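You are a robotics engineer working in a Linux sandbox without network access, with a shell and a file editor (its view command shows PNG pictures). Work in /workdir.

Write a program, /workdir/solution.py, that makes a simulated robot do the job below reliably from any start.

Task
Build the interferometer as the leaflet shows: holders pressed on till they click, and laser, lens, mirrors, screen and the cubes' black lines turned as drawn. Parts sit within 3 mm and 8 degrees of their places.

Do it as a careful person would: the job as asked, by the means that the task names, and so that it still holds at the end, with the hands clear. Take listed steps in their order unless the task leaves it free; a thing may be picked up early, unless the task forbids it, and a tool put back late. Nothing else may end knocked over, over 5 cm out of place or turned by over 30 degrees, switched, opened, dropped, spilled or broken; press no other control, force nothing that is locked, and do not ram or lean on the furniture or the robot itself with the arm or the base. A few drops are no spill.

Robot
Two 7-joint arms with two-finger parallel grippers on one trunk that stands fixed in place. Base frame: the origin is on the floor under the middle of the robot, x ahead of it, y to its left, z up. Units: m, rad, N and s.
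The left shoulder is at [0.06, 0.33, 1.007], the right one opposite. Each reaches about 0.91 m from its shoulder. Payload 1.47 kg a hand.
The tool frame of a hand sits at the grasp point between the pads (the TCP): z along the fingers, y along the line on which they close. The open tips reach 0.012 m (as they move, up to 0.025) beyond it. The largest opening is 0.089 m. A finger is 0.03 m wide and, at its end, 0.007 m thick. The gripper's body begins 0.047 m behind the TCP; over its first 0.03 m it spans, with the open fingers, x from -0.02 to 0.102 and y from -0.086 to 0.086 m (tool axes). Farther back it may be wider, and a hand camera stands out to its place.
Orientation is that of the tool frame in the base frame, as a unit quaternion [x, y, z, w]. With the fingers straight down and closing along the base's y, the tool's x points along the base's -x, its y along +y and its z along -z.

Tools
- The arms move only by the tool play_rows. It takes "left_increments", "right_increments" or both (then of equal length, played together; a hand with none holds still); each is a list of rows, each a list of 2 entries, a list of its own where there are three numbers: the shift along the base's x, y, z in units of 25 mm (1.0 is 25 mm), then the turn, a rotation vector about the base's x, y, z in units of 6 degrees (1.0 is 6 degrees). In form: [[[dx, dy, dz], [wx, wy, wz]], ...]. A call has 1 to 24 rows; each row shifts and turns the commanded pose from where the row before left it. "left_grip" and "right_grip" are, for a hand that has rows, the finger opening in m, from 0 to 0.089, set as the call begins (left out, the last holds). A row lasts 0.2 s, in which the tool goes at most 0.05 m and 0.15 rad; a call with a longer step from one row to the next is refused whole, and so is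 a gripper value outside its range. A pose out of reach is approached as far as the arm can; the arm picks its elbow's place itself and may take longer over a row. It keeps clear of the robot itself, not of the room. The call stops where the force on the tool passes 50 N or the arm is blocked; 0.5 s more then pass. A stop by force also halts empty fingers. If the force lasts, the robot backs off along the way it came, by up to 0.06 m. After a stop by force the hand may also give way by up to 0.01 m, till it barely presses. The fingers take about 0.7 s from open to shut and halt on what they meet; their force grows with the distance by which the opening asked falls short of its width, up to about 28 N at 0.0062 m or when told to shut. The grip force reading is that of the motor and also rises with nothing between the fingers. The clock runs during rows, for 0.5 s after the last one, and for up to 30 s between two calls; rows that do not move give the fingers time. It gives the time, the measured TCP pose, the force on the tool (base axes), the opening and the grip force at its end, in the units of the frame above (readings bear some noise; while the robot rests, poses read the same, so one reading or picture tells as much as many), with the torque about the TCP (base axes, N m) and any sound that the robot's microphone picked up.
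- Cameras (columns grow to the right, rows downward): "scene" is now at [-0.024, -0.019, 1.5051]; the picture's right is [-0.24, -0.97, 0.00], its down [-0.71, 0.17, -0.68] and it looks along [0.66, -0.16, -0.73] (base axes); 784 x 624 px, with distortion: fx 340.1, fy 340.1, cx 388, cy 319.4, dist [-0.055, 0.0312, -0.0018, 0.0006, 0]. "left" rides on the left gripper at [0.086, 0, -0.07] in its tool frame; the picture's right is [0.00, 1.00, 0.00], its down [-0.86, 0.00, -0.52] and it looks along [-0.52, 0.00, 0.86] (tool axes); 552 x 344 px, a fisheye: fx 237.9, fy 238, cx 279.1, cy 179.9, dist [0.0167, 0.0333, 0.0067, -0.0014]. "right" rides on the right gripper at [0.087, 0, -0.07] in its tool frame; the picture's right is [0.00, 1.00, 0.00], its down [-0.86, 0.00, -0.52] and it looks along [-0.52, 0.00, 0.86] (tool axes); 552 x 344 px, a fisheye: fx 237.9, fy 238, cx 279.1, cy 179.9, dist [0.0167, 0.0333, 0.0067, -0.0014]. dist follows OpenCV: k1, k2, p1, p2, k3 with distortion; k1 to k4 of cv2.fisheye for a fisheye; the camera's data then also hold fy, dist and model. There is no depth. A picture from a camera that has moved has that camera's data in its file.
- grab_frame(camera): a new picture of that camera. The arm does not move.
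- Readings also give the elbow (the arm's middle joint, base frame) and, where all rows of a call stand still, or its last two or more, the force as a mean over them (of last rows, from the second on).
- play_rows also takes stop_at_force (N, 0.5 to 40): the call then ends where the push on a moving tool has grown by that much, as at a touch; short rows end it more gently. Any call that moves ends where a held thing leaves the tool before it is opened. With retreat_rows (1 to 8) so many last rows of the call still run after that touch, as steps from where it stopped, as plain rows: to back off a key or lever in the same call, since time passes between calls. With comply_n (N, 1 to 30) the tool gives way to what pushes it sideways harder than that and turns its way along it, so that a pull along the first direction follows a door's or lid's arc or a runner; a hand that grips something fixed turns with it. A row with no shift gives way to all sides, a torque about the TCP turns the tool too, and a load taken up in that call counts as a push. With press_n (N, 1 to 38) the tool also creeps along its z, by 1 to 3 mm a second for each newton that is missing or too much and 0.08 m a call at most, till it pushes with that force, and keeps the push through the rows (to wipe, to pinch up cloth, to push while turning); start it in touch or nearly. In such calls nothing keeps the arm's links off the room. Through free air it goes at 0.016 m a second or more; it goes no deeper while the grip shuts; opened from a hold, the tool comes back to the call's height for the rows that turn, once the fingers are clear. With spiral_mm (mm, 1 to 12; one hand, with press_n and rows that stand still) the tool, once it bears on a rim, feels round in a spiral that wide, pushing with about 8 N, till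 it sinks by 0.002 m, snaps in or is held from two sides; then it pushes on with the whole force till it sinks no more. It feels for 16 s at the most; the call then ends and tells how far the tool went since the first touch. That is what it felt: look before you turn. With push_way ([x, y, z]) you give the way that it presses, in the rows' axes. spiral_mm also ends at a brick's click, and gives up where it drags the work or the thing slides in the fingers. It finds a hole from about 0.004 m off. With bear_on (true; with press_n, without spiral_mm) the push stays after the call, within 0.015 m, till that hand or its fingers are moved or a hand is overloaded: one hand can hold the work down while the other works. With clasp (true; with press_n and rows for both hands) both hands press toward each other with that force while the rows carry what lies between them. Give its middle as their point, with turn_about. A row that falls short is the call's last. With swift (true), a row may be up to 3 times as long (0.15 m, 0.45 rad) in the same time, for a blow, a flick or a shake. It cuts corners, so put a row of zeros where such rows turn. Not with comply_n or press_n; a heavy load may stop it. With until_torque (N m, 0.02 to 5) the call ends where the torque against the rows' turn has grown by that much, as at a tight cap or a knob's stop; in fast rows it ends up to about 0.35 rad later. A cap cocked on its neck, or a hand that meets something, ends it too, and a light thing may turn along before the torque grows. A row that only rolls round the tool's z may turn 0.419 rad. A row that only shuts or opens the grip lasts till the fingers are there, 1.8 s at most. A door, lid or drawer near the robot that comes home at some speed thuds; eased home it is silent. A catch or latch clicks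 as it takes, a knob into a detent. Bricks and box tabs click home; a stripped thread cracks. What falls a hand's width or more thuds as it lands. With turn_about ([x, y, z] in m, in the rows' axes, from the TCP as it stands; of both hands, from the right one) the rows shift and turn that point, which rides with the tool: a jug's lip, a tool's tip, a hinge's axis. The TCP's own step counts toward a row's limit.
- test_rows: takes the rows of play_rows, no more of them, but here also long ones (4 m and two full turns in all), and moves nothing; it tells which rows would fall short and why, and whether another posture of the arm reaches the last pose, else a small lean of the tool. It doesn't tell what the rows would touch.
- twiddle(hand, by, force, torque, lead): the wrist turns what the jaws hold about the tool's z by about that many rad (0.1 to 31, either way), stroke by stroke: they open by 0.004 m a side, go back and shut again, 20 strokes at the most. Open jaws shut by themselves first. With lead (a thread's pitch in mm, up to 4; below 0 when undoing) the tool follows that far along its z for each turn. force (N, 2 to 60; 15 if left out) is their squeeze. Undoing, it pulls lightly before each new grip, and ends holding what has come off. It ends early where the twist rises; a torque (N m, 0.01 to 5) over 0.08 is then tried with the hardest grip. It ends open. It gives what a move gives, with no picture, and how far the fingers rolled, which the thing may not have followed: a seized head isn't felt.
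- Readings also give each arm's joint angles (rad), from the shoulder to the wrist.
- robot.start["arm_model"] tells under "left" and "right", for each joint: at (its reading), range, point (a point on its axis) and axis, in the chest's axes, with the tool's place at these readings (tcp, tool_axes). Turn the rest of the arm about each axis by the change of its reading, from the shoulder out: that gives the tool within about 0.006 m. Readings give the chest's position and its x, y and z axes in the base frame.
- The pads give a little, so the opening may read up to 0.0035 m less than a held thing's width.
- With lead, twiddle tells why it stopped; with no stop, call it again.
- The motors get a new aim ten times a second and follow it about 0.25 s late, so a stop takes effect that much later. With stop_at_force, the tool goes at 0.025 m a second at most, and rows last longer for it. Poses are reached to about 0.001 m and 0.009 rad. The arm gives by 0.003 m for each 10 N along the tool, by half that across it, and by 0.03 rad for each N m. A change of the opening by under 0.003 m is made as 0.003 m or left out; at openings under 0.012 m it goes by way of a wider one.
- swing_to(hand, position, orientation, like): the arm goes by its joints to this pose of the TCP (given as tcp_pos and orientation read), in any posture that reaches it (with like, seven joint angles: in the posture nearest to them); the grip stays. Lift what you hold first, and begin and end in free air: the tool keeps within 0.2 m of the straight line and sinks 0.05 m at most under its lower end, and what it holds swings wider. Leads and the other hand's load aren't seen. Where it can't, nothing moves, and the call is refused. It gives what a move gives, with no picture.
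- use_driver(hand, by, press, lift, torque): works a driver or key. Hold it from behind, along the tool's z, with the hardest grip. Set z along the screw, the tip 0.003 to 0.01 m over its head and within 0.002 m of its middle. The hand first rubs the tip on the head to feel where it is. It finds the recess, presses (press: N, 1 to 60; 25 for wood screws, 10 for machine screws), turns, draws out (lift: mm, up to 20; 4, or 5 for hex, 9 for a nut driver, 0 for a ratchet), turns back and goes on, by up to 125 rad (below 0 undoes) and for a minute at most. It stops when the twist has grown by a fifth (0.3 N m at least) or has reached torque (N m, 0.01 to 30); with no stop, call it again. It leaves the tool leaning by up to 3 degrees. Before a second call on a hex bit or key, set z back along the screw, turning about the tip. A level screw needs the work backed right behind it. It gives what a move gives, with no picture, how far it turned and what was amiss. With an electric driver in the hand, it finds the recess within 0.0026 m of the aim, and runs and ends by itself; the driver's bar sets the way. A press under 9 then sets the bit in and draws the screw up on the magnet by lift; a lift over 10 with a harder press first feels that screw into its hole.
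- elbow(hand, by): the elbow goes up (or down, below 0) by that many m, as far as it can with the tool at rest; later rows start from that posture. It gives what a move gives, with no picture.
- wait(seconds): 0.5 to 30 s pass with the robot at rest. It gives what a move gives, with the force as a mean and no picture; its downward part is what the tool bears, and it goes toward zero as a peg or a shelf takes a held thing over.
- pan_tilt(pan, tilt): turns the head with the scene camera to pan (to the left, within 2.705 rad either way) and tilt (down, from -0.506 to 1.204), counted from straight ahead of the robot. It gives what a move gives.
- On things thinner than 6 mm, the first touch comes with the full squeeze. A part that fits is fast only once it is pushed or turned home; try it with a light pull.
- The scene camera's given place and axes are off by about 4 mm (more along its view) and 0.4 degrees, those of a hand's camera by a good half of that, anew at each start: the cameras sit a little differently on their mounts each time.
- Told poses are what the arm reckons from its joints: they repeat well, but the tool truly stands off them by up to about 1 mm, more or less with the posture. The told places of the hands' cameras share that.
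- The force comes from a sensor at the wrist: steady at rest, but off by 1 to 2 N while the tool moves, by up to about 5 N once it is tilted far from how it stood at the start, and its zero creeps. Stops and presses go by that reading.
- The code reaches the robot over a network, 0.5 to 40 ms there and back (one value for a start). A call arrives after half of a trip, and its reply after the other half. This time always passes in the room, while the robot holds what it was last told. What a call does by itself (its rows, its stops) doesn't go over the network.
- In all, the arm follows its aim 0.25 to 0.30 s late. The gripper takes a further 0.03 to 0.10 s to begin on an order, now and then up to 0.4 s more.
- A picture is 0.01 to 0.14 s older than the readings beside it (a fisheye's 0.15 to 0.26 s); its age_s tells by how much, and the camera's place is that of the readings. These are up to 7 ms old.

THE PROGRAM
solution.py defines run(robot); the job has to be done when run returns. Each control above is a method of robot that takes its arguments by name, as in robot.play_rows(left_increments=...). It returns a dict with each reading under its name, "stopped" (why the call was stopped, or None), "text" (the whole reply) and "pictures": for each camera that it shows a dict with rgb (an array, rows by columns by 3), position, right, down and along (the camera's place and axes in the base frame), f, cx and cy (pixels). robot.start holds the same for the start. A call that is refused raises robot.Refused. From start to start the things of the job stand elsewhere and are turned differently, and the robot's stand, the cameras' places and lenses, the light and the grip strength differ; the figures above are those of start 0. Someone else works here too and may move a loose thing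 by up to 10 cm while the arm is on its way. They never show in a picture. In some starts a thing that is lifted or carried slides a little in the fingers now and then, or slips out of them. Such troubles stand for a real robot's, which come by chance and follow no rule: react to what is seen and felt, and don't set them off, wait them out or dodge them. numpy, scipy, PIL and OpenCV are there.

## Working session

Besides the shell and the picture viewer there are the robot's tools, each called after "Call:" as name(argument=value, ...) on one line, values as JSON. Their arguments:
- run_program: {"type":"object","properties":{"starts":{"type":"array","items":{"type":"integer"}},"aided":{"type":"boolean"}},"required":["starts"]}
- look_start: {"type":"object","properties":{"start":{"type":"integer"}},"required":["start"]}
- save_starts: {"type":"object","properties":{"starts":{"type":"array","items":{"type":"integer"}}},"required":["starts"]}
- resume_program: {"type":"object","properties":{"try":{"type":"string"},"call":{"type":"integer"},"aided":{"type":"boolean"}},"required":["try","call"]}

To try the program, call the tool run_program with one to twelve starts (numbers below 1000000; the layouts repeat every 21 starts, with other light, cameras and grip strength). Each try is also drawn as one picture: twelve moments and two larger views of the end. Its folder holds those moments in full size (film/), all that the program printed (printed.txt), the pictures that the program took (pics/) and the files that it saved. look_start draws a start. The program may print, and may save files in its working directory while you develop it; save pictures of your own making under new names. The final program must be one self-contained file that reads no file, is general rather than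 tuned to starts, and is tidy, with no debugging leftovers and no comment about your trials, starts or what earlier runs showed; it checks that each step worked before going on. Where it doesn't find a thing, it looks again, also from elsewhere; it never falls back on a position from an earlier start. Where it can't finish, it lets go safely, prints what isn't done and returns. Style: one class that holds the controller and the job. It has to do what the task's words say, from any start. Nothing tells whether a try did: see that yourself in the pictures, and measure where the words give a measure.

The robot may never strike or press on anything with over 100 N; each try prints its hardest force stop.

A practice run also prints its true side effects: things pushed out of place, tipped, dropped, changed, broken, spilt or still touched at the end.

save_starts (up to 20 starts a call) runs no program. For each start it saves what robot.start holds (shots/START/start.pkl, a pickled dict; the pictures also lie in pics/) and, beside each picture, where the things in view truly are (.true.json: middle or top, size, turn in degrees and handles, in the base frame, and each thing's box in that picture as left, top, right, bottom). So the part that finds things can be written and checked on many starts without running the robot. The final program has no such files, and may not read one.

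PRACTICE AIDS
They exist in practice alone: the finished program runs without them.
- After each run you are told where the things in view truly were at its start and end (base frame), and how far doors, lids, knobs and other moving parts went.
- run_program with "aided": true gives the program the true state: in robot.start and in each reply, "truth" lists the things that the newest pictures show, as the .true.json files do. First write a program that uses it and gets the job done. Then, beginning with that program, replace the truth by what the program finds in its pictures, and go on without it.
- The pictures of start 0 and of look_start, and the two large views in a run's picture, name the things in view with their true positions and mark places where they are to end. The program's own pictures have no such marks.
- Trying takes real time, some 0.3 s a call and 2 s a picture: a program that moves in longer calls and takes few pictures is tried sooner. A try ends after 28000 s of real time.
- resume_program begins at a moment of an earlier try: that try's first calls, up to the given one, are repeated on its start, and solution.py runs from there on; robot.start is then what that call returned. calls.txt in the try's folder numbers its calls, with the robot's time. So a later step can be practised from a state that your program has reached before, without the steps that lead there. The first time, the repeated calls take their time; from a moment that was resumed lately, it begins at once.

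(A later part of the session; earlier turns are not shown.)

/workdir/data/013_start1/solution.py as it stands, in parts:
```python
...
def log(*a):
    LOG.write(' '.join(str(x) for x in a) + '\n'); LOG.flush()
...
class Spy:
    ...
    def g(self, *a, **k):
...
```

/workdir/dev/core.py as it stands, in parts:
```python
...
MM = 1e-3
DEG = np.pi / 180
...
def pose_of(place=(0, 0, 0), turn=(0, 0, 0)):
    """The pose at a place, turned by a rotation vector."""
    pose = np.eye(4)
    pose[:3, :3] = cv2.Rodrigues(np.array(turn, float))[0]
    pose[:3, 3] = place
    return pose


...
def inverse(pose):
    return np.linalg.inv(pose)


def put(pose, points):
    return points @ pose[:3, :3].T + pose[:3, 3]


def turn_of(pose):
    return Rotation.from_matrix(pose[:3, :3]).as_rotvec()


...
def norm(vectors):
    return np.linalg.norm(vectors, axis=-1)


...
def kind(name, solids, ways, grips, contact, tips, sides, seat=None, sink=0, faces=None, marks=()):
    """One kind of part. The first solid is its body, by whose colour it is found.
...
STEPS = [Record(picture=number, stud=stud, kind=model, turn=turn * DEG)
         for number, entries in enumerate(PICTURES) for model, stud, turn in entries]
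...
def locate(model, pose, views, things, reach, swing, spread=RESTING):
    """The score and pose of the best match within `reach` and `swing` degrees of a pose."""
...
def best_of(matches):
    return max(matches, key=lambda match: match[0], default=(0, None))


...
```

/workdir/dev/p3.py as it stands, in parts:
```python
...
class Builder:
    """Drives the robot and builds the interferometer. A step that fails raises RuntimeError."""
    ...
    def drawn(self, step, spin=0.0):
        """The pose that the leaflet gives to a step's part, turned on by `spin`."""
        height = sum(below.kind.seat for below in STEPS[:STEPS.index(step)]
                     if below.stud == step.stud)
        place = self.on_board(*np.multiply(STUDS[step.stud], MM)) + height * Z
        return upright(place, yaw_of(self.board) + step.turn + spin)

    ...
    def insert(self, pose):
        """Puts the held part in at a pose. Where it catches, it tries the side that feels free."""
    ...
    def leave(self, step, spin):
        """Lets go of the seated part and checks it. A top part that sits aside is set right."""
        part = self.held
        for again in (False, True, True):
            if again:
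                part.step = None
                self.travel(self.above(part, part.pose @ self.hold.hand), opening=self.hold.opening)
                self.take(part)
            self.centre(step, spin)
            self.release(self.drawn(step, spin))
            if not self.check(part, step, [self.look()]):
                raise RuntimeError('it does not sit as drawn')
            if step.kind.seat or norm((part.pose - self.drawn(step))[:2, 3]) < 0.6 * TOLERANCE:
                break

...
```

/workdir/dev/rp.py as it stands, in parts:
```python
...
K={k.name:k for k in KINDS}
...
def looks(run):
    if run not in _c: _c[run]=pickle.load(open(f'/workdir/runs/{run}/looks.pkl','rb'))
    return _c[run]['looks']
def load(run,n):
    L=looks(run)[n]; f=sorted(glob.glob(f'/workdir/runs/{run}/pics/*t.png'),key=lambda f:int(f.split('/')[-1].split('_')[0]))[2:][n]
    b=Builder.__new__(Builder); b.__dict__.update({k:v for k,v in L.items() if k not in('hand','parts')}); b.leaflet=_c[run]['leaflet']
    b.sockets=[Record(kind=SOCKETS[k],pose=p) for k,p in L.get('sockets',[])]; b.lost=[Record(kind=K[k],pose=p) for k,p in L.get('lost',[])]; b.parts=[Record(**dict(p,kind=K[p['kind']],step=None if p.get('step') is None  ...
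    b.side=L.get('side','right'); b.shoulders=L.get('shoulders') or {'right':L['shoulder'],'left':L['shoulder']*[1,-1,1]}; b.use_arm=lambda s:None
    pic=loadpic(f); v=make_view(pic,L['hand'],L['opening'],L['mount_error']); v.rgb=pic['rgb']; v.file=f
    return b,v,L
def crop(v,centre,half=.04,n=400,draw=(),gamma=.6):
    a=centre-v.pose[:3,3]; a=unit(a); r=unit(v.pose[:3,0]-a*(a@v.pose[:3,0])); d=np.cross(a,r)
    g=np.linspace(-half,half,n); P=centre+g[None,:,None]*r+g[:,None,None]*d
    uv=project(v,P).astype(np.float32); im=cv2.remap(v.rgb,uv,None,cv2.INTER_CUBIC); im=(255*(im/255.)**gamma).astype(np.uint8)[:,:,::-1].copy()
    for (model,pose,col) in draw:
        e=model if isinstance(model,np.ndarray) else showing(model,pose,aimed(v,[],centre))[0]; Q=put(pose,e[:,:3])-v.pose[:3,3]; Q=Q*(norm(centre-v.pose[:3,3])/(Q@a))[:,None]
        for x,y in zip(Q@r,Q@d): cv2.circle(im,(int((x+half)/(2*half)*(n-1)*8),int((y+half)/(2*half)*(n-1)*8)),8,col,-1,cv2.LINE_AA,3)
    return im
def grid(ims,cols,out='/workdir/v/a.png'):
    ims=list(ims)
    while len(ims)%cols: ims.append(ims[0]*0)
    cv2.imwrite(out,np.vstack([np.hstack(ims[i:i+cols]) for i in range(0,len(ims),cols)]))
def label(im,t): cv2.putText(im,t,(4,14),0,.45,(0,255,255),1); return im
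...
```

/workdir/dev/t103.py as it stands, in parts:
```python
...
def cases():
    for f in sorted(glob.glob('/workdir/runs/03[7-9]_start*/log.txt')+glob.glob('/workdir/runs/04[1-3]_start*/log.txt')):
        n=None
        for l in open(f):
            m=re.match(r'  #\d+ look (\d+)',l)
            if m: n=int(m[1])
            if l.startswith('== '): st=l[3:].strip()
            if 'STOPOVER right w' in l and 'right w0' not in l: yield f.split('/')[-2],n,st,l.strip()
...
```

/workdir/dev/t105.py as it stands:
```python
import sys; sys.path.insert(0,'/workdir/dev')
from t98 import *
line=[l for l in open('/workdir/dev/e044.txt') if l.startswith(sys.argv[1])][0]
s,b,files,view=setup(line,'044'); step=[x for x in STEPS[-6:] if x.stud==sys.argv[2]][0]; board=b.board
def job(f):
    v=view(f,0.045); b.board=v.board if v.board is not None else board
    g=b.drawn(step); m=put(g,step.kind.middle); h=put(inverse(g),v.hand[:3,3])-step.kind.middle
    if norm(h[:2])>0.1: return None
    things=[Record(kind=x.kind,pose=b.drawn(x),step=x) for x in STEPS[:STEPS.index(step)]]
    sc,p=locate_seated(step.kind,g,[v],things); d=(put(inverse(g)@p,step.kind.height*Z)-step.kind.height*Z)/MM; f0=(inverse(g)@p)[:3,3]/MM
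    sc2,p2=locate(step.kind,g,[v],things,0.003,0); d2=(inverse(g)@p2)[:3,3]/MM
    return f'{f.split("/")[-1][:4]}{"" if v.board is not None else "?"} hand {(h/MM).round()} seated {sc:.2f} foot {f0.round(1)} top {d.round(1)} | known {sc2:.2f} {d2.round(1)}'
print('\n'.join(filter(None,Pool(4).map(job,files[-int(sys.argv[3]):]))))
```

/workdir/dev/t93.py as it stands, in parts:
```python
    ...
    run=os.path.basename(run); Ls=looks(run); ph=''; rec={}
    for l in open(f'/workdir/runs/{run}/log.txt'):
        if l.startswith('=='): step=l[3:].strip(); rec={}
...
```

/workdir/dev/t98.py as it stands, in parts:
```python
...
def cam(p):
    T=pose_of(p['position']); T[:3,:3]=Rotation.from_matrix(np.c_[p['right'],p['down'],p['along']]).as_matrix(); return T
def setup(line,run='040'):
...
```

```bash
cd /workdir && cat > dev/t106.py <<'EOF'
import sys; sys.path.insert(0,'/workdir/dev')
from t98 import *
def one(line):
    s,b,files,view=setup(line,'044'); step=[x for x in STEPS[-6:] if x.stud==sys.argv[1]][0]; board=b.board; g=b.drawn(step); out=[]
    st=pickle.load(open(f'/workdir/shots/{s}/start.pkl','rb'))
    M=inverse(pose_of(st['right_tcp_pos'],Rotation.from_quat(st['right_orientation']).as_rotvec()))@cam(st['pictures']['right'])
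    for f in files[-(110 if s==134 else 50 if s in(133,137) else 24):]:
        H=inverse(g)@cam(json.load(open(f[:-4]+'.json')))@inverse(M); h=(H[:3,3]-step.kind.middle)/MM
        if norm(h[:2])<7 and 40<h[2]<75 and abs(H[1,1])>.98:
            v=view(f,0.045); d='-' if v.board is None else ((inverse(g)@v.board@inverse(board)@g)[:3,3]/MM).round(1)
            out.append(f'{f.split("/")[-1][:4]} h{h.round(1)} tilt {np.degrees(H[2,1]*np.sign(H[1,1])):+.1f} fit {d}')
    return f'--- {s} mount {(turn_of(inverse(v.told)@v.pose)/DEG).round(2)} {((inverse(v.told)@v.pose)[:3,3]/MM).round(1)}\n'+'\n'.join(out[:22])
if __name__=='__main__':
    print('\n'.join(Pool(4).map(one,[l for l in open('/workdir/dev/e044.txt') if l[:3] in sys.argv[2:]])))
EOF
python3 dev/t106.py screen 130 132 133 134 136; sed -n 164,246p dev/p3.py; grep -n "def locate_held" -A32 dev/p*.py | cut -d- -f3-
```

```text
    def look(self):
        """A view from where the hand is. It also follows the board, where that shows."""
        picture = self.robot.grab_frame(camera=self.side)['pictures'][self.side]
        view = make_view(picture, self.hand(), self.read('width'), self.mount_errors[self.side])
        top, view.board, yaws = self.level + BOARD_THICKNESS, None, np.arange(-180, 180, 2.5) * DEG
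        if self.board is not None:
            view.board = fit_board(view, upright((*self.board[:2, 3], top), yaw_of(self.board)))
            yaws = yaws[np.abs(wrap(yaws - yaw_of(self.board))) < 45 * DEG]
        if view.board is None:
            view.board = fit_board(view, search_board(view, top, yaws), (9 * MM, 7 * MM, 5 * MM))
        if view.board is not None:
            self.set_board(view.board)
        return view

    def set_board(self, board):
        for part in self.parts:
            if part.step:
                part.pose = board @ inverse(self.board) @ part.pose
        self.board = board

    def look_at(self, place, distance=0.27, swing=0.0, slant=False):
        """A view of a place from above or aslant, with the hand turned by `swing` from ahead."""
        def stand(back, lean):
            hand = hand_pose(place + back * inward, heading, lean * DEG)
            return Record(hand=self.clear(hand @ pose_of(-CAMERA - distance * sight)),
                          cost=30 * back + lean / 100)

        def trouble(option):
            return (min(strain(self.shoulder, option.hand), 99)
                    + 99 * (clearance(option.hand, WIDE_OPEN, self.leaflet) < 0.03))

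        sight = unit(np.array([-0.6, 0, 0.8] if slant else [-0.3, 0, 0.95]))
        inward, heading = unit((self.shoulder - place) * [1, 1, 0]), self.bearing(place) + swing
        stands = [stand(back, lean) for back in np.arange(0, 0.4, 0.02)
                  for lean in range(0 if slant else 10, 46, 5)]
        self.travel(next(by_cost(stands, trouble)).hand, opening=WIDE_OPEN)
        return self.look()

    def look_around(self, place):
        """Close views of a place, aslant from three sides and from above."""
        side = np.sign(wrap(heading_of(self.aim) - self.bearing(place))) or 1
        offset = self.chance.uniform(-25, 25)
        return [self.look_at(place, 0.19, (side * swing + offset) * DEG, slant)
                for swing, slant in ((115, True), (50, False), (0, True), (-115, True))]

    def on_board(self, x, y, z=0.0):
        return put(self.board, np.array([x, y, z]))

    def find_board(self):
        """Finds the board from high above. Gives the view that shows it."""
        for aside in (0, 0.17, -0.15):
            self.travel(shifted(HOME[self.side], aside * Y), opening=WIDE_OPEN)
            view = self.look()
            if view.board is not None:
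                return view
        raise RuntimeError('the board was not found')

    def calibrate(self):
        """Measures how the camera sits on the hand, by the board's dots and a touch of its top."""
        self.use_arm('right')
        views = [self.find_board()]
        board = upright(self.board[:3, 3], yaw_of(self.board))
        for swing in (-100, 100, 0):
            hand = hand_pose(put(board, np.array([0, -0.05, 0.16])),
                             yaw_of(board) + (90 + swing) * DEG)
            self.go(hand, rests=3)
            views.append(self.look())
        if any(view.board is None or norm((view.board - board)[:3, 3]) > 0.015 for view in views):
            raise RuntimeError('the views of the board disagree')
        seen = fit_mount(views, board)[1][2, 3]
        top = shifted(hand, (seen + tip_length(0.02) - hand[2, 3]) * Z)
        self.go(shifted(top, 0.01 * Z), opening=0.02)
        missed = self.move(shifted(top, -0.012 * Z), stride=0.002, touch=3)
        felt = self.hand()[2, 3] - tip_length(0.02)
        self.go(shifted(hand, -0.04 * Z), opening=WIDE_OPEN, rests=3)
        if missed or self.look().board is None or norm((self.board - board)[:3, 3]) > 0.015:
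            raise RuntimeError('the board was not felt where it was seen')
        self.mount_errors['right'], self.board = fit_mount(views, board, felt)
        self.level = self.board[2, 3] - BOARD_THICKNESS
        for view in views:
            view.pose = view.told @ self.mount_errors['right']
        return views

dev/p2.py:99:def locate_held(model, taken, width, view, caution):
    """The pose of a part between the pads: as it was taken, unless it has clearly slid or swung.

    It goes by the edges clear of the pads, and little by colour, as the faces glare so close up.
    """
    pivot, across, matches = put(taken, model.contact), view.hand[:3, 1], [(LIKE, taken)]
    aside = np.abs(put(inverse(view.hand) @ taken, model.edges[:, :3])[:, 1])
    model = changed(model, edges=model.edges[np.abs(aside - width / 2) > 1.2 * MM])
    view = changed(view, colour_weight=0.25)
    ahead, shifts = unit(np.cross(across, Z)), np.arange(-2, 2, 0.5)[:, None] * MM * Z
    for slide, swing, _ in lattice(np.arange(0, 37, 4) * MM, np.arange(-16, 17, 4) * DEG):
        pose = shifted(turned(taken, pivot, swing * across), -slide * Z)
        if slide or swing:
            pose = shifted(pose, shifts[likeness(model, pose, [view], shifts).argmax()])
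        pose = fit_part(model, pose, [view], GRIPPED, np.c_[ahead, across, np.cross(ahead, across)])
        doubt = caution * (0.08 * bool(slide or swing) + 2 * slide + 1.2 * abs(swing))
        matches.append((likeness(model, pose, [view])[0] - doubt, pose))
    return best_of(matches)[1]


def rough_likeness(model, places, turns, views, blur):
    """The likeness for many places of a part's middle and turns of it, whatever may hide it."""
    def mean(which, values, weights):
        return (np.bincount(which, values * weights, len(places))
                / (np.bincount(which, weights, len(places)) + 1e-6))

    def pixels_of(which, points):
        arms = np.einsum('nij,nj->ni', matrices[which], points - model.middle)
        return project(view, places[which] + arms)

    def values_at(image, pixels):
        columns, rows = np.clip(pixels + 0.5, 0, np.array(image.shape[1::-1]) - 1).astype(int).T
        return image[rows, columns]multiprocessing.pool.RemoteTraceback: 
"""
Traceback (most recent call last):
  File "/workdir/dev/t106.py", line 12, in one
    return f'--- {s} mount {(turn_of(inverse(v.told)@v.pose)/DEG).round(2)} {((inverse(v.told)@v.pose)[:3,3]/MM).round(1)}\n'+'\n'.join(out[:22])
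                                             ^
UnboundLocalError: cannot access local variable 'v' where it is not associated with a value
"""

The above exception was the direct cause of the following exception:

Traceback (most recent call last):
  File "/workdir/dev/t106.py", line 14, in <module>
    print('\n'.join(Pool(4).map(one,[l for l in open('/workdir/dev/e044.txt') if l[:3] in sys.argv[2:]])))
                    ~~~~~~~~~~~^^^^^^^^^^^^^^^^^^^^^^^^^^^^^^^^^^^^^^^^^^^^^^^^^^^^^^^^^^^^^^^^^^^^^^^^^
UnboundLocalError: cannot access local variable 'v' where it is not associated with a value
```

```bash
cd /workdir && sed -i 's/    for f in files\[-(110/    v=view(files[0])\n    for f in files[-(110/; s/50 if s in(133,137) else 24/70 if s in(133,137) else 34/' dev/t106.py && python3 dev/t106.py screen 130 132 133 134 136; grep -n "^GRIPPED\|^RESTING\|^SEATED" dev/p*.py; grep -n "^SCREEN = " -A8 dev/p1.py; grep -n "^CLIP = " -A8 dev/p1.py;  grep -n "^MIRROR = " -A8 dev/p1.py; grep -n "def fit_board" -A30 dev/p*.py | cut -d- -f3-
```

```text
--- 130 mount [-0.02  0.08  0.03] [ 1.  -0.3 -0.7]

--- 132 mount [-0.08  0.13  0.03] [-1.1 -1.2 -0.7]

--- 133 mount [-0.18 -0.1  -0.09] [-0.6  0.9 -0.3]

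--- 134 mount [ 0.07 -0.06 -0.02] [0.5 3.  5. ]

--- 136 mount [ 0.08 -0.11 -0.05] [-1.5  0.6 -3.6]

dev/p2.py:6:RESTING, SEATED = (6, 6, 0.5, 0.3, 0.3, 8), (0.7, 0.7, 3, 0.5, 0.5, 8)
314:SCREEN = kind(
315-    'screen', [slab('white', 50, 5, (0, 50))],
316-    2, by_ends(50), (0, 0, 32), 15, [Y, -Y], sink=10, marks=CROSSES)
317-MIRROR = kind(
318-    'mirror slide', [slab('orange', 32, 8, (0, 36)), rod('mirror', 12.5, (-4.15, -3), 1, (18, 0))],
319-    1, by_ends(32), (0, -8, 24), 12, [Y, -Y, X, -X], sink=8.5)
320-
321-# The racks' places, each with its piece of the plate, in the frame of the part that stands there.
322-POST_SOCKET = shape([slab('white', 30, 82, (-5, 0)), rod('white', 12.5, (0, 23))])
294:CLIP = kind(
295-    'screen clip', [slab('green', 58, 13, (46, 60.5)), SHAFT],
296-    2, by_ends(58), (0, 0, 53), 36, [Y, -Y, Z], seat=50.5, sink=31, faces=((0, 0, 53), 13))
297-MOUNT = kind(
298-    'kinematic mount', [slab('dark', 40, 16, (46, 59)), box('dark', (-15, 15), (8, 15), (46, 76)),
299-                        rod('brass', 5.3, (18.5, 25), 1, (70, -9)),
300-                        rod('brass', 5.3, (18.5, 25), 1, (53, 9)), SHAFT],
301-    1, by_ends(40), (0, 0, 52), 36, [Y, -Y, X, -X], seat=50.5, sink=31, faces=((6, 8.5, 53), 33))
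302-STAGE = kind(
317:MIRROR = kind(
318-    'mirror slide', [slab('orange', 32, 8, (0, 36)), rod('mirror', 12.5, (-4.15, -3), 1, (18, 0))],
319-    1, by_ends(32), (0, -8, 24), 12, [Y, -Y, X, -X], sink=8.5)
320-
321-# The racks' places, each with its piece of the plate, in the frame of the part that stands there.
322-POST_SOCKET = shape([slab('white', 30, 82, (-5, 0)), rod('white', 12.5, (0, 23))])
323-SLIDE_SOCKET = shape([slab('white', 56, 66, (-5, 0)), *slot('white', 39, 15, (0, 8.5))])
324-SCREEN_SOCKET = shape([slab('white', 56, 66, (-5, 0)), *slot('white', 58, 12, (0, 11))])
325-
dev/p1.py:689:def fit_board(view, board, reaches=(7 * MM, 5 * MM)):
    """The board's pose in a view from a near guess, or None where its marks don't bear that out."""
    scale = np.array([8 * MM, 8 * MM, 3 * MM, 0.4 * DEG, 0.4 * DEG, 3 * DEG])
    for reach in reaches:
        dots, pixels = find_dots(view, board, reach)
        if len(dots) < 10:
            return None

        def misfit(change):
            trial = board @ pose_of(*np.split(change * scale, 2))
            return np.r_[(project(view, put(trial, dots)) - pixels).ravel() / 0.15, change]

        fit = least_squares(misfit, np.zeros(6), loss='soft_l1')
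        board = board @ pose_of(*np.split(fit.x * scale, 2))
    close = norm(project(view, put(board, dots)) - pixels) < 0.6
    return None if close.sum() < max(10, 0.7 * len(dots)) or is_off_by_rows(view, board) else board


def fit_mount(views, board, felt_height=None):
    """The hand camera's true offset from its told place, and the board's pose, from views of it."""
    def unpack(guess):
        return (pose_of(guess[:3] * MM, guess[3:6] * DEG),
                board @ upright(guess[6:9] * MM, guess[9] * DEG))

    def misfit(guess):
        error, level_board = unpack(guess)
        terms = [guess[:3] / 2.5, guess[3:6] / 0.25]
        if felt_height is not None:
            terms.append([(level_board[2, 3] - felt_height) / (0.3 * MM)])
        for view in views:
            gap = inverse(view.told @ error) @ level_board @ inverse(view.board) @ view.pose
```

```bash
cd /workdir && sed -i 's/abs(H\[1,1\])>.98/abs(H[0,1])>.995/; s/norm(h\[:2\])<7/norm(h[:2])<14/; s/{np.degrees(H\[2,1\]\*np.sign(H\[1,1\])):+.1f}/{np.degrees(np.arcsin(H[1,2])):+.1f}/' dev/t106.py && python3 dev/t106.py screen 130 132 133 134 136; grep -n "GRIPPED =" -B3 -A1 dev/p*.py;  grep -n "def locate_seated" -A22 dev/p*.py | cut -d- -f3-;  grep -n "def grasps" -A22 dev/p*.py | cut -d- -f3-; grep -n "def by_ends" -A6 dev/p*.py | cut -d- -f3-; grep -n "def settled" -A12 dev/p*.py | cut -d- -f3-
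```

```text
--- 130 mount [-0.02  0.08  0.03] [ 1.  -0.3 -0.7]
334_ h[ 0.6 -3.2 60.4] tilt +15.0 fit [ 0.1 -0.   0.1]
342_ h[ 0.1 -2.7 67.9] tilt +16.0 fit [-0.1 -0.3 -0. ]
--- 132 mount [-0.08  0.13  0.03] [-1.1 -1.2 -0.7]
389_ h[-0.3 -1.8 61.3] tilt +15.0 fit [ 0.  -0.2  0.3]
398_ h[ 0.5 -1.6 68.9] tilt +15.2 fit [-0.1 -0.1  0.1]
409_ h[-0.7 -5.5 68.6] tilt +15.0 fit [-0.4 -0.4 -0.2]
415_ h[-0.6 -1.9 60.1] tilt +11.0 fit [-0.3 -0.1 -0.2]
422_ h[-0.4 -2.2 67.6] tilt +10.9 fit [-0.2 -0.1 -0.1]
--- 133 mount [-0.18 -0.1  -0.09] [-0.6  0.9 -0.3]
350_ h[ 1.5 -1.1 60.6] tilt +14.7 fit [ 0.5 -0.7 -0.1]
360_ h[ 0.7 -2.3 68.4] tilt +14.8 fit [ 0.7 -0.5 -0.1]
--- 134 mount [ 0.07 -0.06 -0.02] [0.5 3.  5. ]
938_ h[-0.1 -4.  61.2] tilt +17.7 fit [-0.4  0.  -0.2]
946_ h[-1.4 -3.4 68.5] tilt +18.7 fit [-0.4  0.1  0.1]
957_ h[-0.4 -8.9 70.2] tilt +22.5 fit [-0.3 -0.1  0. ]
962_ h[-0.5 -5.2 60.9] tilt +15.2 fit [-0.2  0.2  0.3]
972_ h[-0.8 -4.1 69. ] tilt +15.9 fit [-0.5  0.1  0.1]
983_ h[-0.4 -8.4 69.4] tilt +22.9 fit [-0.4  0.1  0.2]
989_ h[-0.8 -4.3 62.3] tilt +15.3 fit [-0.5  0.2  0. ]
997_ h[-0.9 -2.1 68.3] tilt +15.4 fit [-0.4 -0.  -0.2]
1008 h[ 1.  -6.8 69.4] tilt +19.9 fit [-0.5  0.  -0.1]
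1013 h[-0.6 -4.8 61.3] tilt +13.5 fit [-0.4  0.1 -0.2]
1021 h[-0.8 -2.5 68.1] tilt +14.8 fit [-0.3  0.2  0. ]
1032 h[-0.9 -8.  68.9] tilt +20.0 fit [-0.4 -0.1  0.4]
1037 h[-1.1 -6.4 61.8] tilt +12.6 fit [-0.2  0.1 -0.3]
1045 h[-1.  -5.1 68.4] tilt +13.2 fit [-0.3  0.2  0.1]
1057 h[-1.2 -7.6 70.4] tilt +22.5 fit [-0.4 -0.1 -0.1]
1062 h[-1.2 -5.  62. ] tilt +16.2 fit [-0.6  0.   0.1]
1070 h[-1.1 -2.9 69.6] tilt +17.9 fit [-0.5  0.1  0. ]
1081 h[-0.7 -8.6 69.6] tilt +20.0 fit [-0.4  0.2  0.2]
1085 h[-0.8 -5.9 61.6] tilt +12.6 fit [-0.6 -0.   0.2]
1092 h[-1.3 -4.8 67.8] tilt +13.5 fit [-0.3 -0.1 -0. ]
1103 h[-1.2 -9.1 69.3] tilt +25.3 fit [-0.6  0.   0.2]
1107 h[-1.2 -5.2 61.7] tilt +17.3 fit [-0.2 -0.   0.3]
--- 136 mount [ 0.08 -0.11 -0.05] [-1.5  0.6 -3.6]
345_ h[ 0.4  0.1 59. ] tilt +5.0 fit [ 0.1 -0.  -0.2]
352_ h[-0.3 -0.9 66.5] tilt +6.1 fit [-0.4 -0.  -0.3]
dev/p2.py-4-
dev/p2.py-5-# How many mm and degrees a part may be off, along and about x, y and z.
dev/p2.py-6-RESTING, SEATED = (6, 6, 0.5, 0.3, 0.3, 8), (0.7, 0.7, 3, 0.5, 0.5, 8)
dev/p2.py:7:LEANING, GRIPPED = (4, 4, 4, 5, 5, 5), (0.7, 0.3, 0.7, 0.3, 0.7, 1)
dev/p2.py-8-WORKSPACE = np.stack(np.broadcast_arrays(
dev/p2.py:91:def locate_seated(model, seat, views, things):
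    """The score and pose of the best match for a part in a seat. Its marks must not belie it."""
    matches = [locate(model, pose, views, things, 0.002, 20, SEATED)
               for pose in stances(model, seat)]
    score, pose = max(matches, key=lambda match: match[0] - 50 * norm((match[1] - seat)[:2, 3]))
    return score * (model is SCREEN or marking(model, pose, views, things) > 0.8 * UNMARKED), pose


def locate_held(model, taken, width, view, caution):
    """The pose of a part between the pads: as it was taken, unless it has clearly slid or swung.

    It goes by the edges clear of the pads, and little by colour, as the faces glare so close up.
    """
    pivot, across, matches = put(taken, model.contact), view.hand[:3, 1], [(LIKE, taken)]
    aside = np.abs(put(inverse(view.hand) @ taken, model.edges[:, :3])[:, 1])
    model = changed(model, edges=model.edges[np.abs(aside - width / 2) > 1.2 * MM])
    view = changed(view, colour_weight=0.25)
    ahead, shifts = unit(np.cross(across, Z)), np.arange(-2, 2, 0.5)[:, None] * MM * Z
    for slide, swing, _ in lattice(np.arange(0, 37, 4) * MM, np.arange(-16, 17, 4) * DEG):
        pose = shifted(turned(taken, pivot, swing * across), -slide * Z)
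        if slide or swing:
            pose = shifted(pose, shifts[likeness(model, pose, [view], shifts).argmax()])
        pose = fit_part(model, pose, [view], GRIPPED, np.c_[ahead, across, np.cross(ahead, across)])
dev/p2b.py:66:def grasps(model):
    """The holds on a standing part, with the pads on its contact point."""
    holds = []
    for lean in np.arange(0, 46, 2.5) * DEG:
        past = (model.contact[2] - model.tips - 15 * MM * np.sin(lean)) / np.cos(lean)
        for heading, width in model.grips:
            hand = hand_pose(model.contact, heading, lean) @ pose_of((past - tip_length(width)) * Z)
            holds += holds_at(hand, width, lean / (8 * DEG))
    return holds


def pad_places(handle, hand, rests):
    """Shifts a hand at a part's handle so that the pads cover that, and nothing wider.

    rests tells for each pose of the part how far below the handle the fingers may reach. Gives
    poses of the hand in the part's frame, each with how far within the pads the handle then is:
    the best of all, the best with the fingers kept high, and that with them kept to either side.
    """
    (x, past), width = PAD_SPOTS, handle.width
    margins, low = np.minimum(15 * MM - np.abs(x), past) - 0.01 * np.abs(x), False
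    for pose, depth in rests:
        aside, across, along = -(pose @ hand)[2, :3]
        reach = x * aside + past * along + 15 * MM * abs(aside)
dev/p1.py:270:def by_ends(width):
    return [(90, width), (270, width)]


def by_sides(width):
    return [(0, width), (180, width)]

dev/p2.py:281:def settled(part):
    """A part's pose, made quite upright if it stands."""
    if not is_standing(part.pose):
        return part.pose
    contact = part.kind.contact
    return upright(put(part.pose, contact), yaw_of(part.pose)) @ pose_of(-contact)
```

```bash
cd /workdir && grep -n "def stances" -A14 dev/p*.py | cut -d- -f3-; grep -n "stances(" dev/p[123]*.py; cat > dev/t107.py <<'EOF'
import sys; sys.path.insert(0,'/workdir/dev')
from t98 import *
from rp import crop,grid,label
line=[l for l in open('/workdir/dev/e044.txt') if l.startswith(sys.argv[1])][0]
s,b,files,view=setup(line,'044'); step=[x for x in STEPS[-6:] if x.stud==sys.argv[2]][0]; board=b.board; g=b.drawn(step); K=step.kind
things=[Record(kind=x.kind,pose=b.drawn(x),step=x) for x in STEPS[:STEPS.index(step)]]
post=[t for t in things if t.step.stud==step.stud][-1]
def job(ns):
    V=[view(f,0.089) for f in files if f.split('/')[-1].split('_')[0] in ns.split(',')]
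    for v in V:
        if v.board is not None: v.pose=board@inverse(v.board)@v.pose
    sc,p=best_of(locate(K,g@pose_of(turn=a*DEG*X),V,things,0.002,10,(3,3,1,5,0.5,3)) for a in (-8,0,8,11))
    e=inverse(g)@p; pp=inverse(post.pose)@locate(post.kind,post.pose,V,[t for t in things if t is not post]+[Record(kind=K,pose=p)],0.002,10,(3,3,1,1,1,3))[1]
    return f'{ns} {sc:.2f} foot {(e[:3,3]/MM).round(1)} top {(put(e,K.height*Z)/MM).round(1)} turn {(turn_of(e)/DEG).round(1)} | post seat {(put(pp,post.kind.seat*Z)/MM).round(1)} {(turn_of(pp)/DEG).round(1)}',[label(crop(v,put(g,K.middle*0.7),.04,300,[(K,p,(0,255,0))] if i%2 else []),v.name) for i,v in enumerate(V)]
R=Pool(4).map(job,sys.argv[3:]); print('\n'.join(r[0] for r in R)); grid(sum((r[1] for r in R[:3]),[]),5)
EOF
python3 dev/t107.py 134 screen 946,948,950,952,954 997,999,1001,1003,1005 1021,1023,1025,1027,1029 972,974,976,978,980 1045,1048,1050,1052,1054 1070,1072,1074,1076,1078 1092,1094,1096,1098,1100; python3 dev/t105.py 133 "near mirror" 40 | cut -c1-130
```

```text
dev/p2.py:84:def stances(model, seat):
    """The poses of a part in a seat: a slide may lean, and a mirror may face the wrong way."""
    leans = {SCREEN.name: (3.5, -3.5, 7, -7), MIRROR.name: (8, -8)}.get(model.name, ())
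    return (spun(model, seat, (0, 180) if model is MIRROR else [0])
            + [seat @ pose_of(turn=lean * DEG * X) for lean in leans])


def locate_seated(model, seat, views, things):
    """The score and pose of the best match for a part in a seat. Its marks must not belie it."""
    matches = [locate(model, pose, views, things, 0.002, 20, SEATED)
               for pose in stances(model, seat)]
    score, pose = max(matches, key=lambda match: match[0] - 50 * norm((match[1] - seat)[:2, 3]))
    return score * (model is SCREEN or marking(model, pose, views, things) > 0.8 * UNMARKED), pose


dev/p2.py:84:def stances(model, seat):
dev/p2.py:94:               for pose in stances(model, seat)]
dev/p3.py:361:            guesses += stances(model, seat)
946,948,950,952,954 0.67 foot [ 0.1 -0.7  0.8] top [ 0.1 -7.7 50.3] turn [ 8.  -0.1  0.3] | post seat [ 0.3 -1.5 50.8] [ 0.7 -0.5  0.3]
997,999,1001,1003,1005 0.63 foot [-0.4  0.2  0.9] top [-0.2 -6.3 50.5] turn [7.6 0.1 1.3] | post seat [-0.  -1.6 51. ] [ 0.4 -0.   0.4]
1021,1023,1025,1027,1029 0.68 foot [-0.4 -1.   0.8] top [-0.1 -7.9 50.4] turn [ 7.9  0.3 -0.2] | post seat [ 0.2 -1.6 51.1] [ 0.7 -0.1  0.5]
972,974,976,978,980 0.66 foot [-0.4 -0.9  0.5] top [-0.4 -7.6 50. ] turn [ 7.8  0.1 -0.5] | post seat [ 0.1 -1.5 51. ] [ 0.6 -0.1 -0.1]
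1045,1048,1050,1052,1054 0.64 foot [-1.9  1.4  0.7] top [-0.3 -5.3 50.2] turn [7.8 1.8 0.1] | post seat [ 0.1 -1.4 50.8] [0.8 0.1 0. ]
1070,1072,1074,1076,1078 0.63 foot [-0.7 -0.5  0.5] top [-0.2 -7.6 50. ] turn [8.2 0.5 0.3] | post seat [ 0.1 -1.5 50.6] [-0.  -0.2 -0.3]
1092,1094,1096,1098,1100 0.69 foot [-0.1 -0.5  0.4] top [-0.3 -7.4 49.9] turn [ 7.9 -0.2 -0.7] | post seat [ 0.2 -1.3 50.9] [ 0.6 -0.  -0.3]
385_ hand [  0. -94.  66.] seated 0.00 foot [0.5 3.3 0. ] top [-1.2 -1.4 -0.4] | known 0.00 [-0.6  5.1  0. ]
389_ hand [  0. -85.  67.] seated 0.00 foot [0.5 3.1 0. ] top [-1.2 -1.6 -0.4] | known 0.00 [-0.5  4.9  0. ]
401_ hand [  1. -85.  64.] seated 0.00 foot [0.5 3.1 0. ] top [-1.2 -1.6 -0.4] | known 0.00 [-0.5  4.8  0. ]
405_ hand [-20. -60. 104.] seated 0.37 foot [-0.  -1.2  0.1] top [-1.9 -5.8 -0.2] | known 0.30 [-0.8 -1.3 -0. ]
409_ hand [-17. -85.  82.] seated 0.13 foot [-1.1 -1.   0. ] top [-2.8 -5.8 -0.4] | known 0.14 [-3.3 -1.   0. ]
418_ hand [-1. -7. 62.] seated 0.21 foot [-2.6 -0.9 -1.4] top [-2.7 -5.9 -1.7] | known 0.16 [-2.8 -5.2 -0.1]
426_ hand [-0. -8. 61.] seated 0.77 foot [ 0.5 -1.8  0.3] top [ 0.5  3.1 -0. ] | known 0.75 [ 0.4  3.  -0.1]
428_ hand [-12.  24.  82.] seated 0.77 foot [ 1.4 -2.2 -0.4] top [ 1.5  2.7 -0.8] | known 0.73 [ 0.7  2.9 -0.1]
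430_ hand [ 49.   4. 105.] seated 0.73 foot [-0.3  3.5  0.7] top [-0.3  3.6  0.7] | known 0.71 [-0.1  3.7  0. ]
432_ hand [-16. -21.  83.] seated 0.69 foot [-0.2 -1.1  0.1] top [-0.1  3.9 -0.2] | known 0.76 [ 0.6  3.9 -0.2]
434_ hand [26. -5. 82.] seated 0.56 foot [ 0.1 -1.1 -0.3] top [-0.   3.7 -0.6] | known 0.57 [-0.1  3.  -0. ]
438_ hand [ 1. -5. 61.] seated 0.70 foot [ 0.2 -0.2 -1. ] top [ 0.2  4.8 -1.4] | known 0.71 [ 0.2  4.  -0.2]
443_? hand [ 1. -7. 62.] seated 0.30 foot [-2.3 -1.9  0.5] top [-2.2  3.1  0.1] | known 0.29 [-1.7  6.2  0.1]
451_? hand [ 0. -9. 63.] seated 0.68 foot [ 0.2  0.3 -0.1] top [ 0.5  5.2 -0.5] | known 0.68 [ 0.5  5.3 -0.1]
453_ hand [ 23. -10.  83.] seated 0.58 foot [ 0.6 -1.1  0.6] top [0.7 3.8 0.2] | known 0.70 [-0.4  3.4 -0.1]
455_ hand [ -1.  49. 105.] seated 0.56 foot [ 0.1  3.7 -1.7] top [ 0.   3.6 -1.7] | known 0.48 [-0.   3.4  0. ]
457_ hand [-19. -18.  83.] seated 0.63 foot [ 0.4 -0.2 -1.1] top [ 0.6  4.7 -1.5] | known 0.71 [ 1.1  3.8 -0.1]
460_ hand [-7. 26. 83.] seated 0.79 foot [ 1.2 -2.3 -0.4] top [ 1.3  2.7 -0.7] | known 0.76 [ 0.6  3.2 -0. ]
464_ hand [ 1. -6. 61.] seated 0.73 foot [ 0.2 -0.1 -0.5] top [ 0.3  4.8 -0.9] | known 0.72 [ 0.4  4.2 -0.1]
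468_? hand [ 0. -8. 63.] seated 0.41 foot [-1.6  5.   0.5] top [-1.4  9.9  0.2] | known 0.27 [-3.1 -1.6 -0. ]
476_? hand [  0. -10.  63.] seated 0.64 foot [ 0.8 -0.6  0. ] top [ 0.7  4.4 -0.3] | known 0.70 [ 0.6  4.6 -0.1]
478_ hand [26. -8. 83.] seated 0.66 foot [-0.4  2.9 -0.5] top [-0.4  3.  -0.5] | known 0.65 [0.1 2.7 0. ]
480_ hand [ -9.  47. 105.] seated 0.49 foot [-0.5  0.3 -0. ] top [-0.5  0.3 -0. ] | known 0.48 [-0.1  2.8 -0. ]
482_ hand [-18. -20.  82.] seated 0.62 foot [ 1.1  3.5 -0.6] top [ 1.1  3.6 -0.6] | known 0.61 [ 1.   3.4 -0.2]
485_ hand [-11.  25.  82.] seated 0.80 foot [ 2.  -3.1 -0.9] top [ 2.   1.9 -1.2] | known 0.75 [ 0.9  2.6 -0. ]
489_ hand [ 1. -5. 64.] seated 0.70 foot [ 0.1 -1.  -0.4] top [ 0.2  4.1 -0.8] | known 0.72 [ 0.3  3.7 -0.1]
515_ hand [-0. -5. 63.] seated 0.43 foot [3.3 4.  0.5] top [3.2 9.  0.2] | known 0.32 [3.4 6.  0. ]
521_ hand [ 0. -8. 61.] seated 0.69 foot [ 0.1  1.5 -0.1] top [ 0.1  1.5 -0.1] | known 0.68 [ 0.1  1.4 -0.1]
525_ hand [40.  5. 84.] seated 0.71 foot [-0.   1.5 -1.5] top [ 0.   1.5 -1.5] | known 0.69 [ 0.   0.9 -0.1]
527_ hand [-45. -50.  84.] seated 0.67 foot [ 0.7  1.2 -0.8] top [ 0.8  1.2 -0.8] | known 0.66 [ 0.5  0.7 -0.1]
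```

View /workdir/v/a.png

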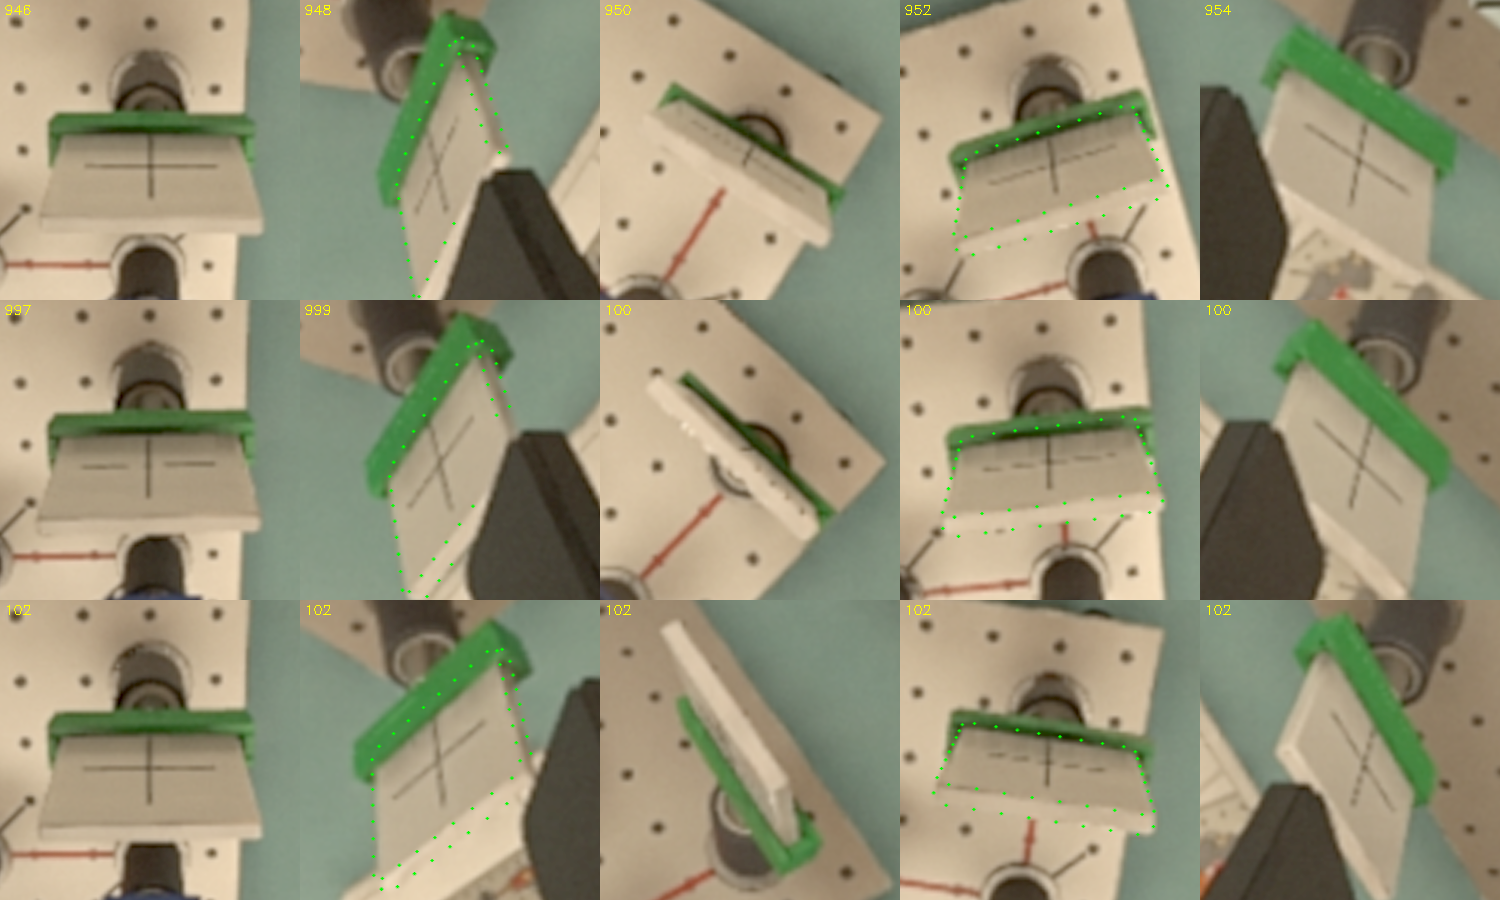

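```bash
cd /workdir && cat > dev/t108.py <<'EOF'
import sys,re; sys.path.insert(0,'/workdir/dev')
from rp import *
for d in sorted(glob.glob('/workdir/runs/03[6-9]_start*/looks.pkl')+glob.glob('/workdir/runs/04[1-2]_start*/looks.pkl')):
    run=d.split('/')[-2]; L=looks(run); fails=[]; n=None; wait=False
    for l in open(f'/workdir/runs/{run}/log.txt'):
        m=re.match(r'  #\d+ look (\d+)',l)
        if m and wait: fails.append((int(m[1]),wait)); wait=False
        if 'does not sit' in l: wait=l.split("'")[1]
    out=[]
    for n,st in fails:
        b=Builder.__new__(Builder); b.board=L[n]['board']; b.level=L[n]['level']; step=next(s for s in STEPS if s.kind.name+'@'+s.stud==st); g=b.drawn(step)
        for p in L[n]['parts']:
            if p['kind']==step.kind.name and norm((p['pose']-g)[:3,3])<0.02: out.append(f"{st[:6]}@{step.stud[:4]} {put(inverse(g)@p['pose'],step.kind.height*Z)[1]/MM:+.0f}")
    if out: print(run,out)
EOF
python3 dev/t108.py; cat dev/h_lean.py | head -40; cat dev/mkstate.py; sed -n 352,394p dev/p3.py
```

```text
037_start103 ['mirror@far  +6', 'mirror@far  +2']
037_start105 ['kinema@far  -4']
037_start93 ['mirror@far  +5', 'mirror@far  -5', 'mirror@far  -4']
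037_start96 ['screen@scre +7', 'mirror@near +6']
038_start107 ['screen@scre +5', 'screen@scre -5']
038_start108 ['mirror@far  +6']
038_start109 ['screen@scre -5']
038_start110 ['screen@scre -4']
038_start96 ['screen@scre +4', 'screen@scre +6', 'screen@scre +7', 'screen@scre +7', 'screen@scre +5', 'mirror@far  +3', 'screen@scre -6']
039_start107 ['screen@scre -6', 'screen@scre -4', 'screen@scre -4', 'screen@scre -4', 'screen@scre -4']
039_start110 ['screen@scre -6', 'screen@scre -4', 'screen@scre -4', 'screen@scre -4']
039_start74 ['screen@scre -6', 'screen@scre -5', 'screen@scre -4', 'screen@scre -4']
039_start93 ['screen@scre -8']
039_start96 ['screen@scre +7', 'screen@scre +4', 'screen@scre +6', 'screen@scre +6', 'screen@scre +5', 'screen@scre +5', 'screen@scre -4', 'screen@scre -4', 'screen@scre -6', 'screen@scre -4', 'screen@scre -4']
042_start121 ['screen@scre -7']
042_start123 ['screen@scre -6']
042_start126 ['screen@scre -5']
042_start128 ['screen@scre -4']

def restore(b, run, n):
    D = pickle.loads(STATE); L = D['look']; K = {k.name: k for k in KINDS}
    b.__dict__.update({k: v for k, v in L.items() if k in vars(b) and k != 'parts'}); b.leaflet = D['leaflet']
    b.sockets = [Record(kind=SOCKETS[k], pose=p) for k, p in L['sockets']]; b.lost = []
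    b.parts = [Record(**dict(p, kind=K[p['kind']], step=None if p['step'] is None else STEPS[p['step']])) for p in L['parts']]
    b.held = next((p for p in b.parts if p.held), None)
def harness(b):
    restore(b, None, None); step = [s for s in STEPS if s.kind is SCREEN][0]; part = b.held
    spin = b.carry(step); v = b.board[:3, 1]; clip = b.stack('screen')[-1]
    for dy, dz in [(1.5, 0), (1.5, 1), (-1.5, 0), (-1.5, 1), (0, -1.5), (0, 0), (0, 1), (2.5, 1), (2.5, 0), (-2.5, 1), (-2.5, 0), (0, -1.5), (0, 0), (0, 1), (1.5, 0), (1.5, 1), (-1.5, 0), (-1.5, 1)]:
        g = b.seat(step, spin)
        b.go_exactly(b.hand_for(g, 0.014), stride=0.01); b.move(b.aim, rests=3); b.tare = b.read('force')
        b.insert(g); f0 = b.force()
        b.move(shifted(b.hand_for(g, b.short_of(g) + dz * MM), dy * MM * v), stride=0.006, rests=3); f = b.force(); off = (b.hand() - b.hand_for(g))[:3, 3]
        b.set_fingers(b.hold.opening); view = b.look(); T = {t['name']: t for t in b.robot.truth}; s, c = T['viewing screen'], T['screen clip']
        sight = aimed(view, [clip], g[:3, 3] + 0.025 * Z, g[2, 3] + 0.01)
        a = max(np.arange(-8, 8.1, 0.5), key=lambda a: likeness(SCREEN, turned(g, g[:3, 3] + 0.005 * Z, np.cross(Z, v) * a * DEG), [sight])[0])
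        log('TRUTH', (dy, dz), 'in', fl([f0 @ v, f0[2]]), 'off', fl([off @ v / MM, off[2] / MM]), 'F', fl([f @ v, f[2]]), '->', s['tilt'], s['centre'][0], c['tilt'], c['centre'][0], 'seen', a)
        pose = turned(g, g[:3, 3] + 0.005 * Z, np.cross(Z, v) * np.sign(a) * s['tilt'] * DEG)
        pose = shifted(pose, v * 0.045 * (a - np.sign(a) * s['tilt']) * DEG)
        b.go_exactly(pose @ b.hold.hand)
        b.grip = b.first_grip = inverse(b.hand()) @ pose
        b.set_fingers(b.hold.width - 0.01); b.go(shifted(b.aim, 0.03 * Z)); view = b.hover(g)
        clip.pose = locate(CLIP, clip.pose, [view], [part], 0.002, 10, SEATED)[1]
import sys,pickle
sys.path.insert(0,'/workdir/dev')
D=pickle.load(open(f'/workdir/runs/{sys.argv[1]}/looks.pkl','rb')); L=D['looks'][int(sys.argv[2])]
open('/workdir/solution.py','a').write('STATE = %r\n'%pickle.dumps(dict(look=L,leaflet=D['leaflet']))); print('call',L['call'])
    def find(self, step):
        """Looks for a part that has gone: where it was last seen, then all over the table.

        Now and then, after several misses, it looks on past a match, which may be a false one.
        """
        model, best = step.kind, (LIKE, None)
        lost = [part for part in self.lost if part.kind is model]
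        guesses = [part.pose for part in lost]
        for seat in [self.drawn(step)] + self.free_sockets(model):
            guesses += stances(model, seat)
        places = [np.array([*middle_of(part)[:2], self.level + 0.02]) for part in lost]
        if not self.loose(model):
            nearest = (places or [self.board[:3, 3]])[0]
            spots = np.array(sorted(self.bench_spots(0.04, 0.06), key=lambda s: norm(s - nearest)))
            places += spread_out(spots, 0.17)[len(places[:1]):]
        for place in places:
            best = best_of([best, self.examine(model, guesses, place)])
            if best[0] > (2.2 if self.misses % 5 == 4 else 1.3) * LIKE:
                break
        if best[1] is not None:
            self.parts.append(loose_part(model, best[1]))
            found = min(lost, key=lambda part: norm((part.pose - best[1])[:2, 3]), default=None)
            self.lost = [part for part in self.lost if part is not found]
        elif not self.loose(model):
            self.misses += 3

    # ------------------------------------------------------------ planning

    def stack(self, stud):
        """What has been built on a stud, from the holder up."""
        return sorted((part for part in self.parts if part.step and part.step.stud == stud),
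                      key=lambda part: part.pose[2, 3])

    def undone(self):
        return [step for step in STEPS if not any(part.step is step for part in self.parts)]

    def drawn(self, step, spin=0.0):
        """The pose that the leaflet gives to a step's part, turned on by `spin`."""
        height = sum(below.kind.seat for below in STEPS[:STEPS.index(step)]
                     if below.stud == step.stud)
        place = self.on_board(*np.multiply(STUDS[step.stud], MM)) + height * Z
        return upright(place, yaw_of(self.board) + step.turn + spin)
```

```bash
cd /workdir && cat > dev/t109.py <<'EOF'
import sys; sys.path.insert(0,'/workdir/dev')
from t98 import *
from rp import crop,grid,label
line=[l for l in open('/workdir/dev/e044.txt') if l.startswith('134')][0]
s,b,files,view=setup(line,'044')
st=pickle.load(open(f'/workdir/shots/{s}/start.pkl','rb'))
M=inverse(pose_of(st['right_tcp_pos'],Rotation.from_quat(st['right_orientation']).as_rotvec()))@cam(st['pictures']['right'])
T={int(l.split()[0]):float(l.split()[1]) for l in open('/workdir/runs/044_start134/calls.txt')}
ns=[int(f.split('/')[-1].split('_')[0]) for f in files]; ims=[]
for f,n,m in zip(files,ns,ns[1:]):
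    if 230<T[n]<2250 and m-n>2:
        H=cam(json.load(open(f[:-4]+'.json')))@inverse(M)
        if H[2,3]<0.83:
            print(n,T[n],m-n,(H[:3,3]/MM).round(),'lean %.0f'%np.degrees(np.arccos(-H[2,2])))
            v=view(f,0.045); ims.append(label(crop(v,np.array([*H[:2,3],0.752]),.05,250),str(n)))
grid(ims[:18],6)
EOF
python3 dev/t109.py
```

```text
108 243.6 7 [ 604. -532.  827.] lean 0
135 304.1 4 [ 546. -504.  826.] lean 0
150 336.9 5 [ 562. -441.  826.] lean 0
168 383.6 6 [ 596. -474.  819.] lean 30
174 393.1 9 [ 649. -457.  812.] lean 66
192 480.9 8 [ 660. -470.  826.] lean 0
221 600.5 3 [ 667. -419.  816.] lean 5
224 608.3 6 [ 666. -424.  816.] lean 5
230 621.3 6 [ 664. -472.  813.] lean 15
246 685.1 4 [ 653. -485.  819.] lean 54
260 739.8 4 [ 650. -485.  820.] lean 56
274 775.7 4 [ 651. -482.  819.] lean 56
287 846.3 8 [ 674. -459.  815.] lean 0
451 1467.3 4 [ 643. -478.  819.] lean 56
465 1520.2 5 [ 646. -480.  820.] lean 55
479 1589.8 5 [ 645. -479.  819.] lean 55
493 1649.6 4 [ 645. -479.  818.] lean 55
506 1692.0 7 [ 667. -448.  818.] lean 12Traceback (most recent call last):
  File "/workdir/dev/t109.py", line 11, in <module>
    if 230<T[n]<2250 and m-n>2:
           ~^^^
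KeyError: 1242
```

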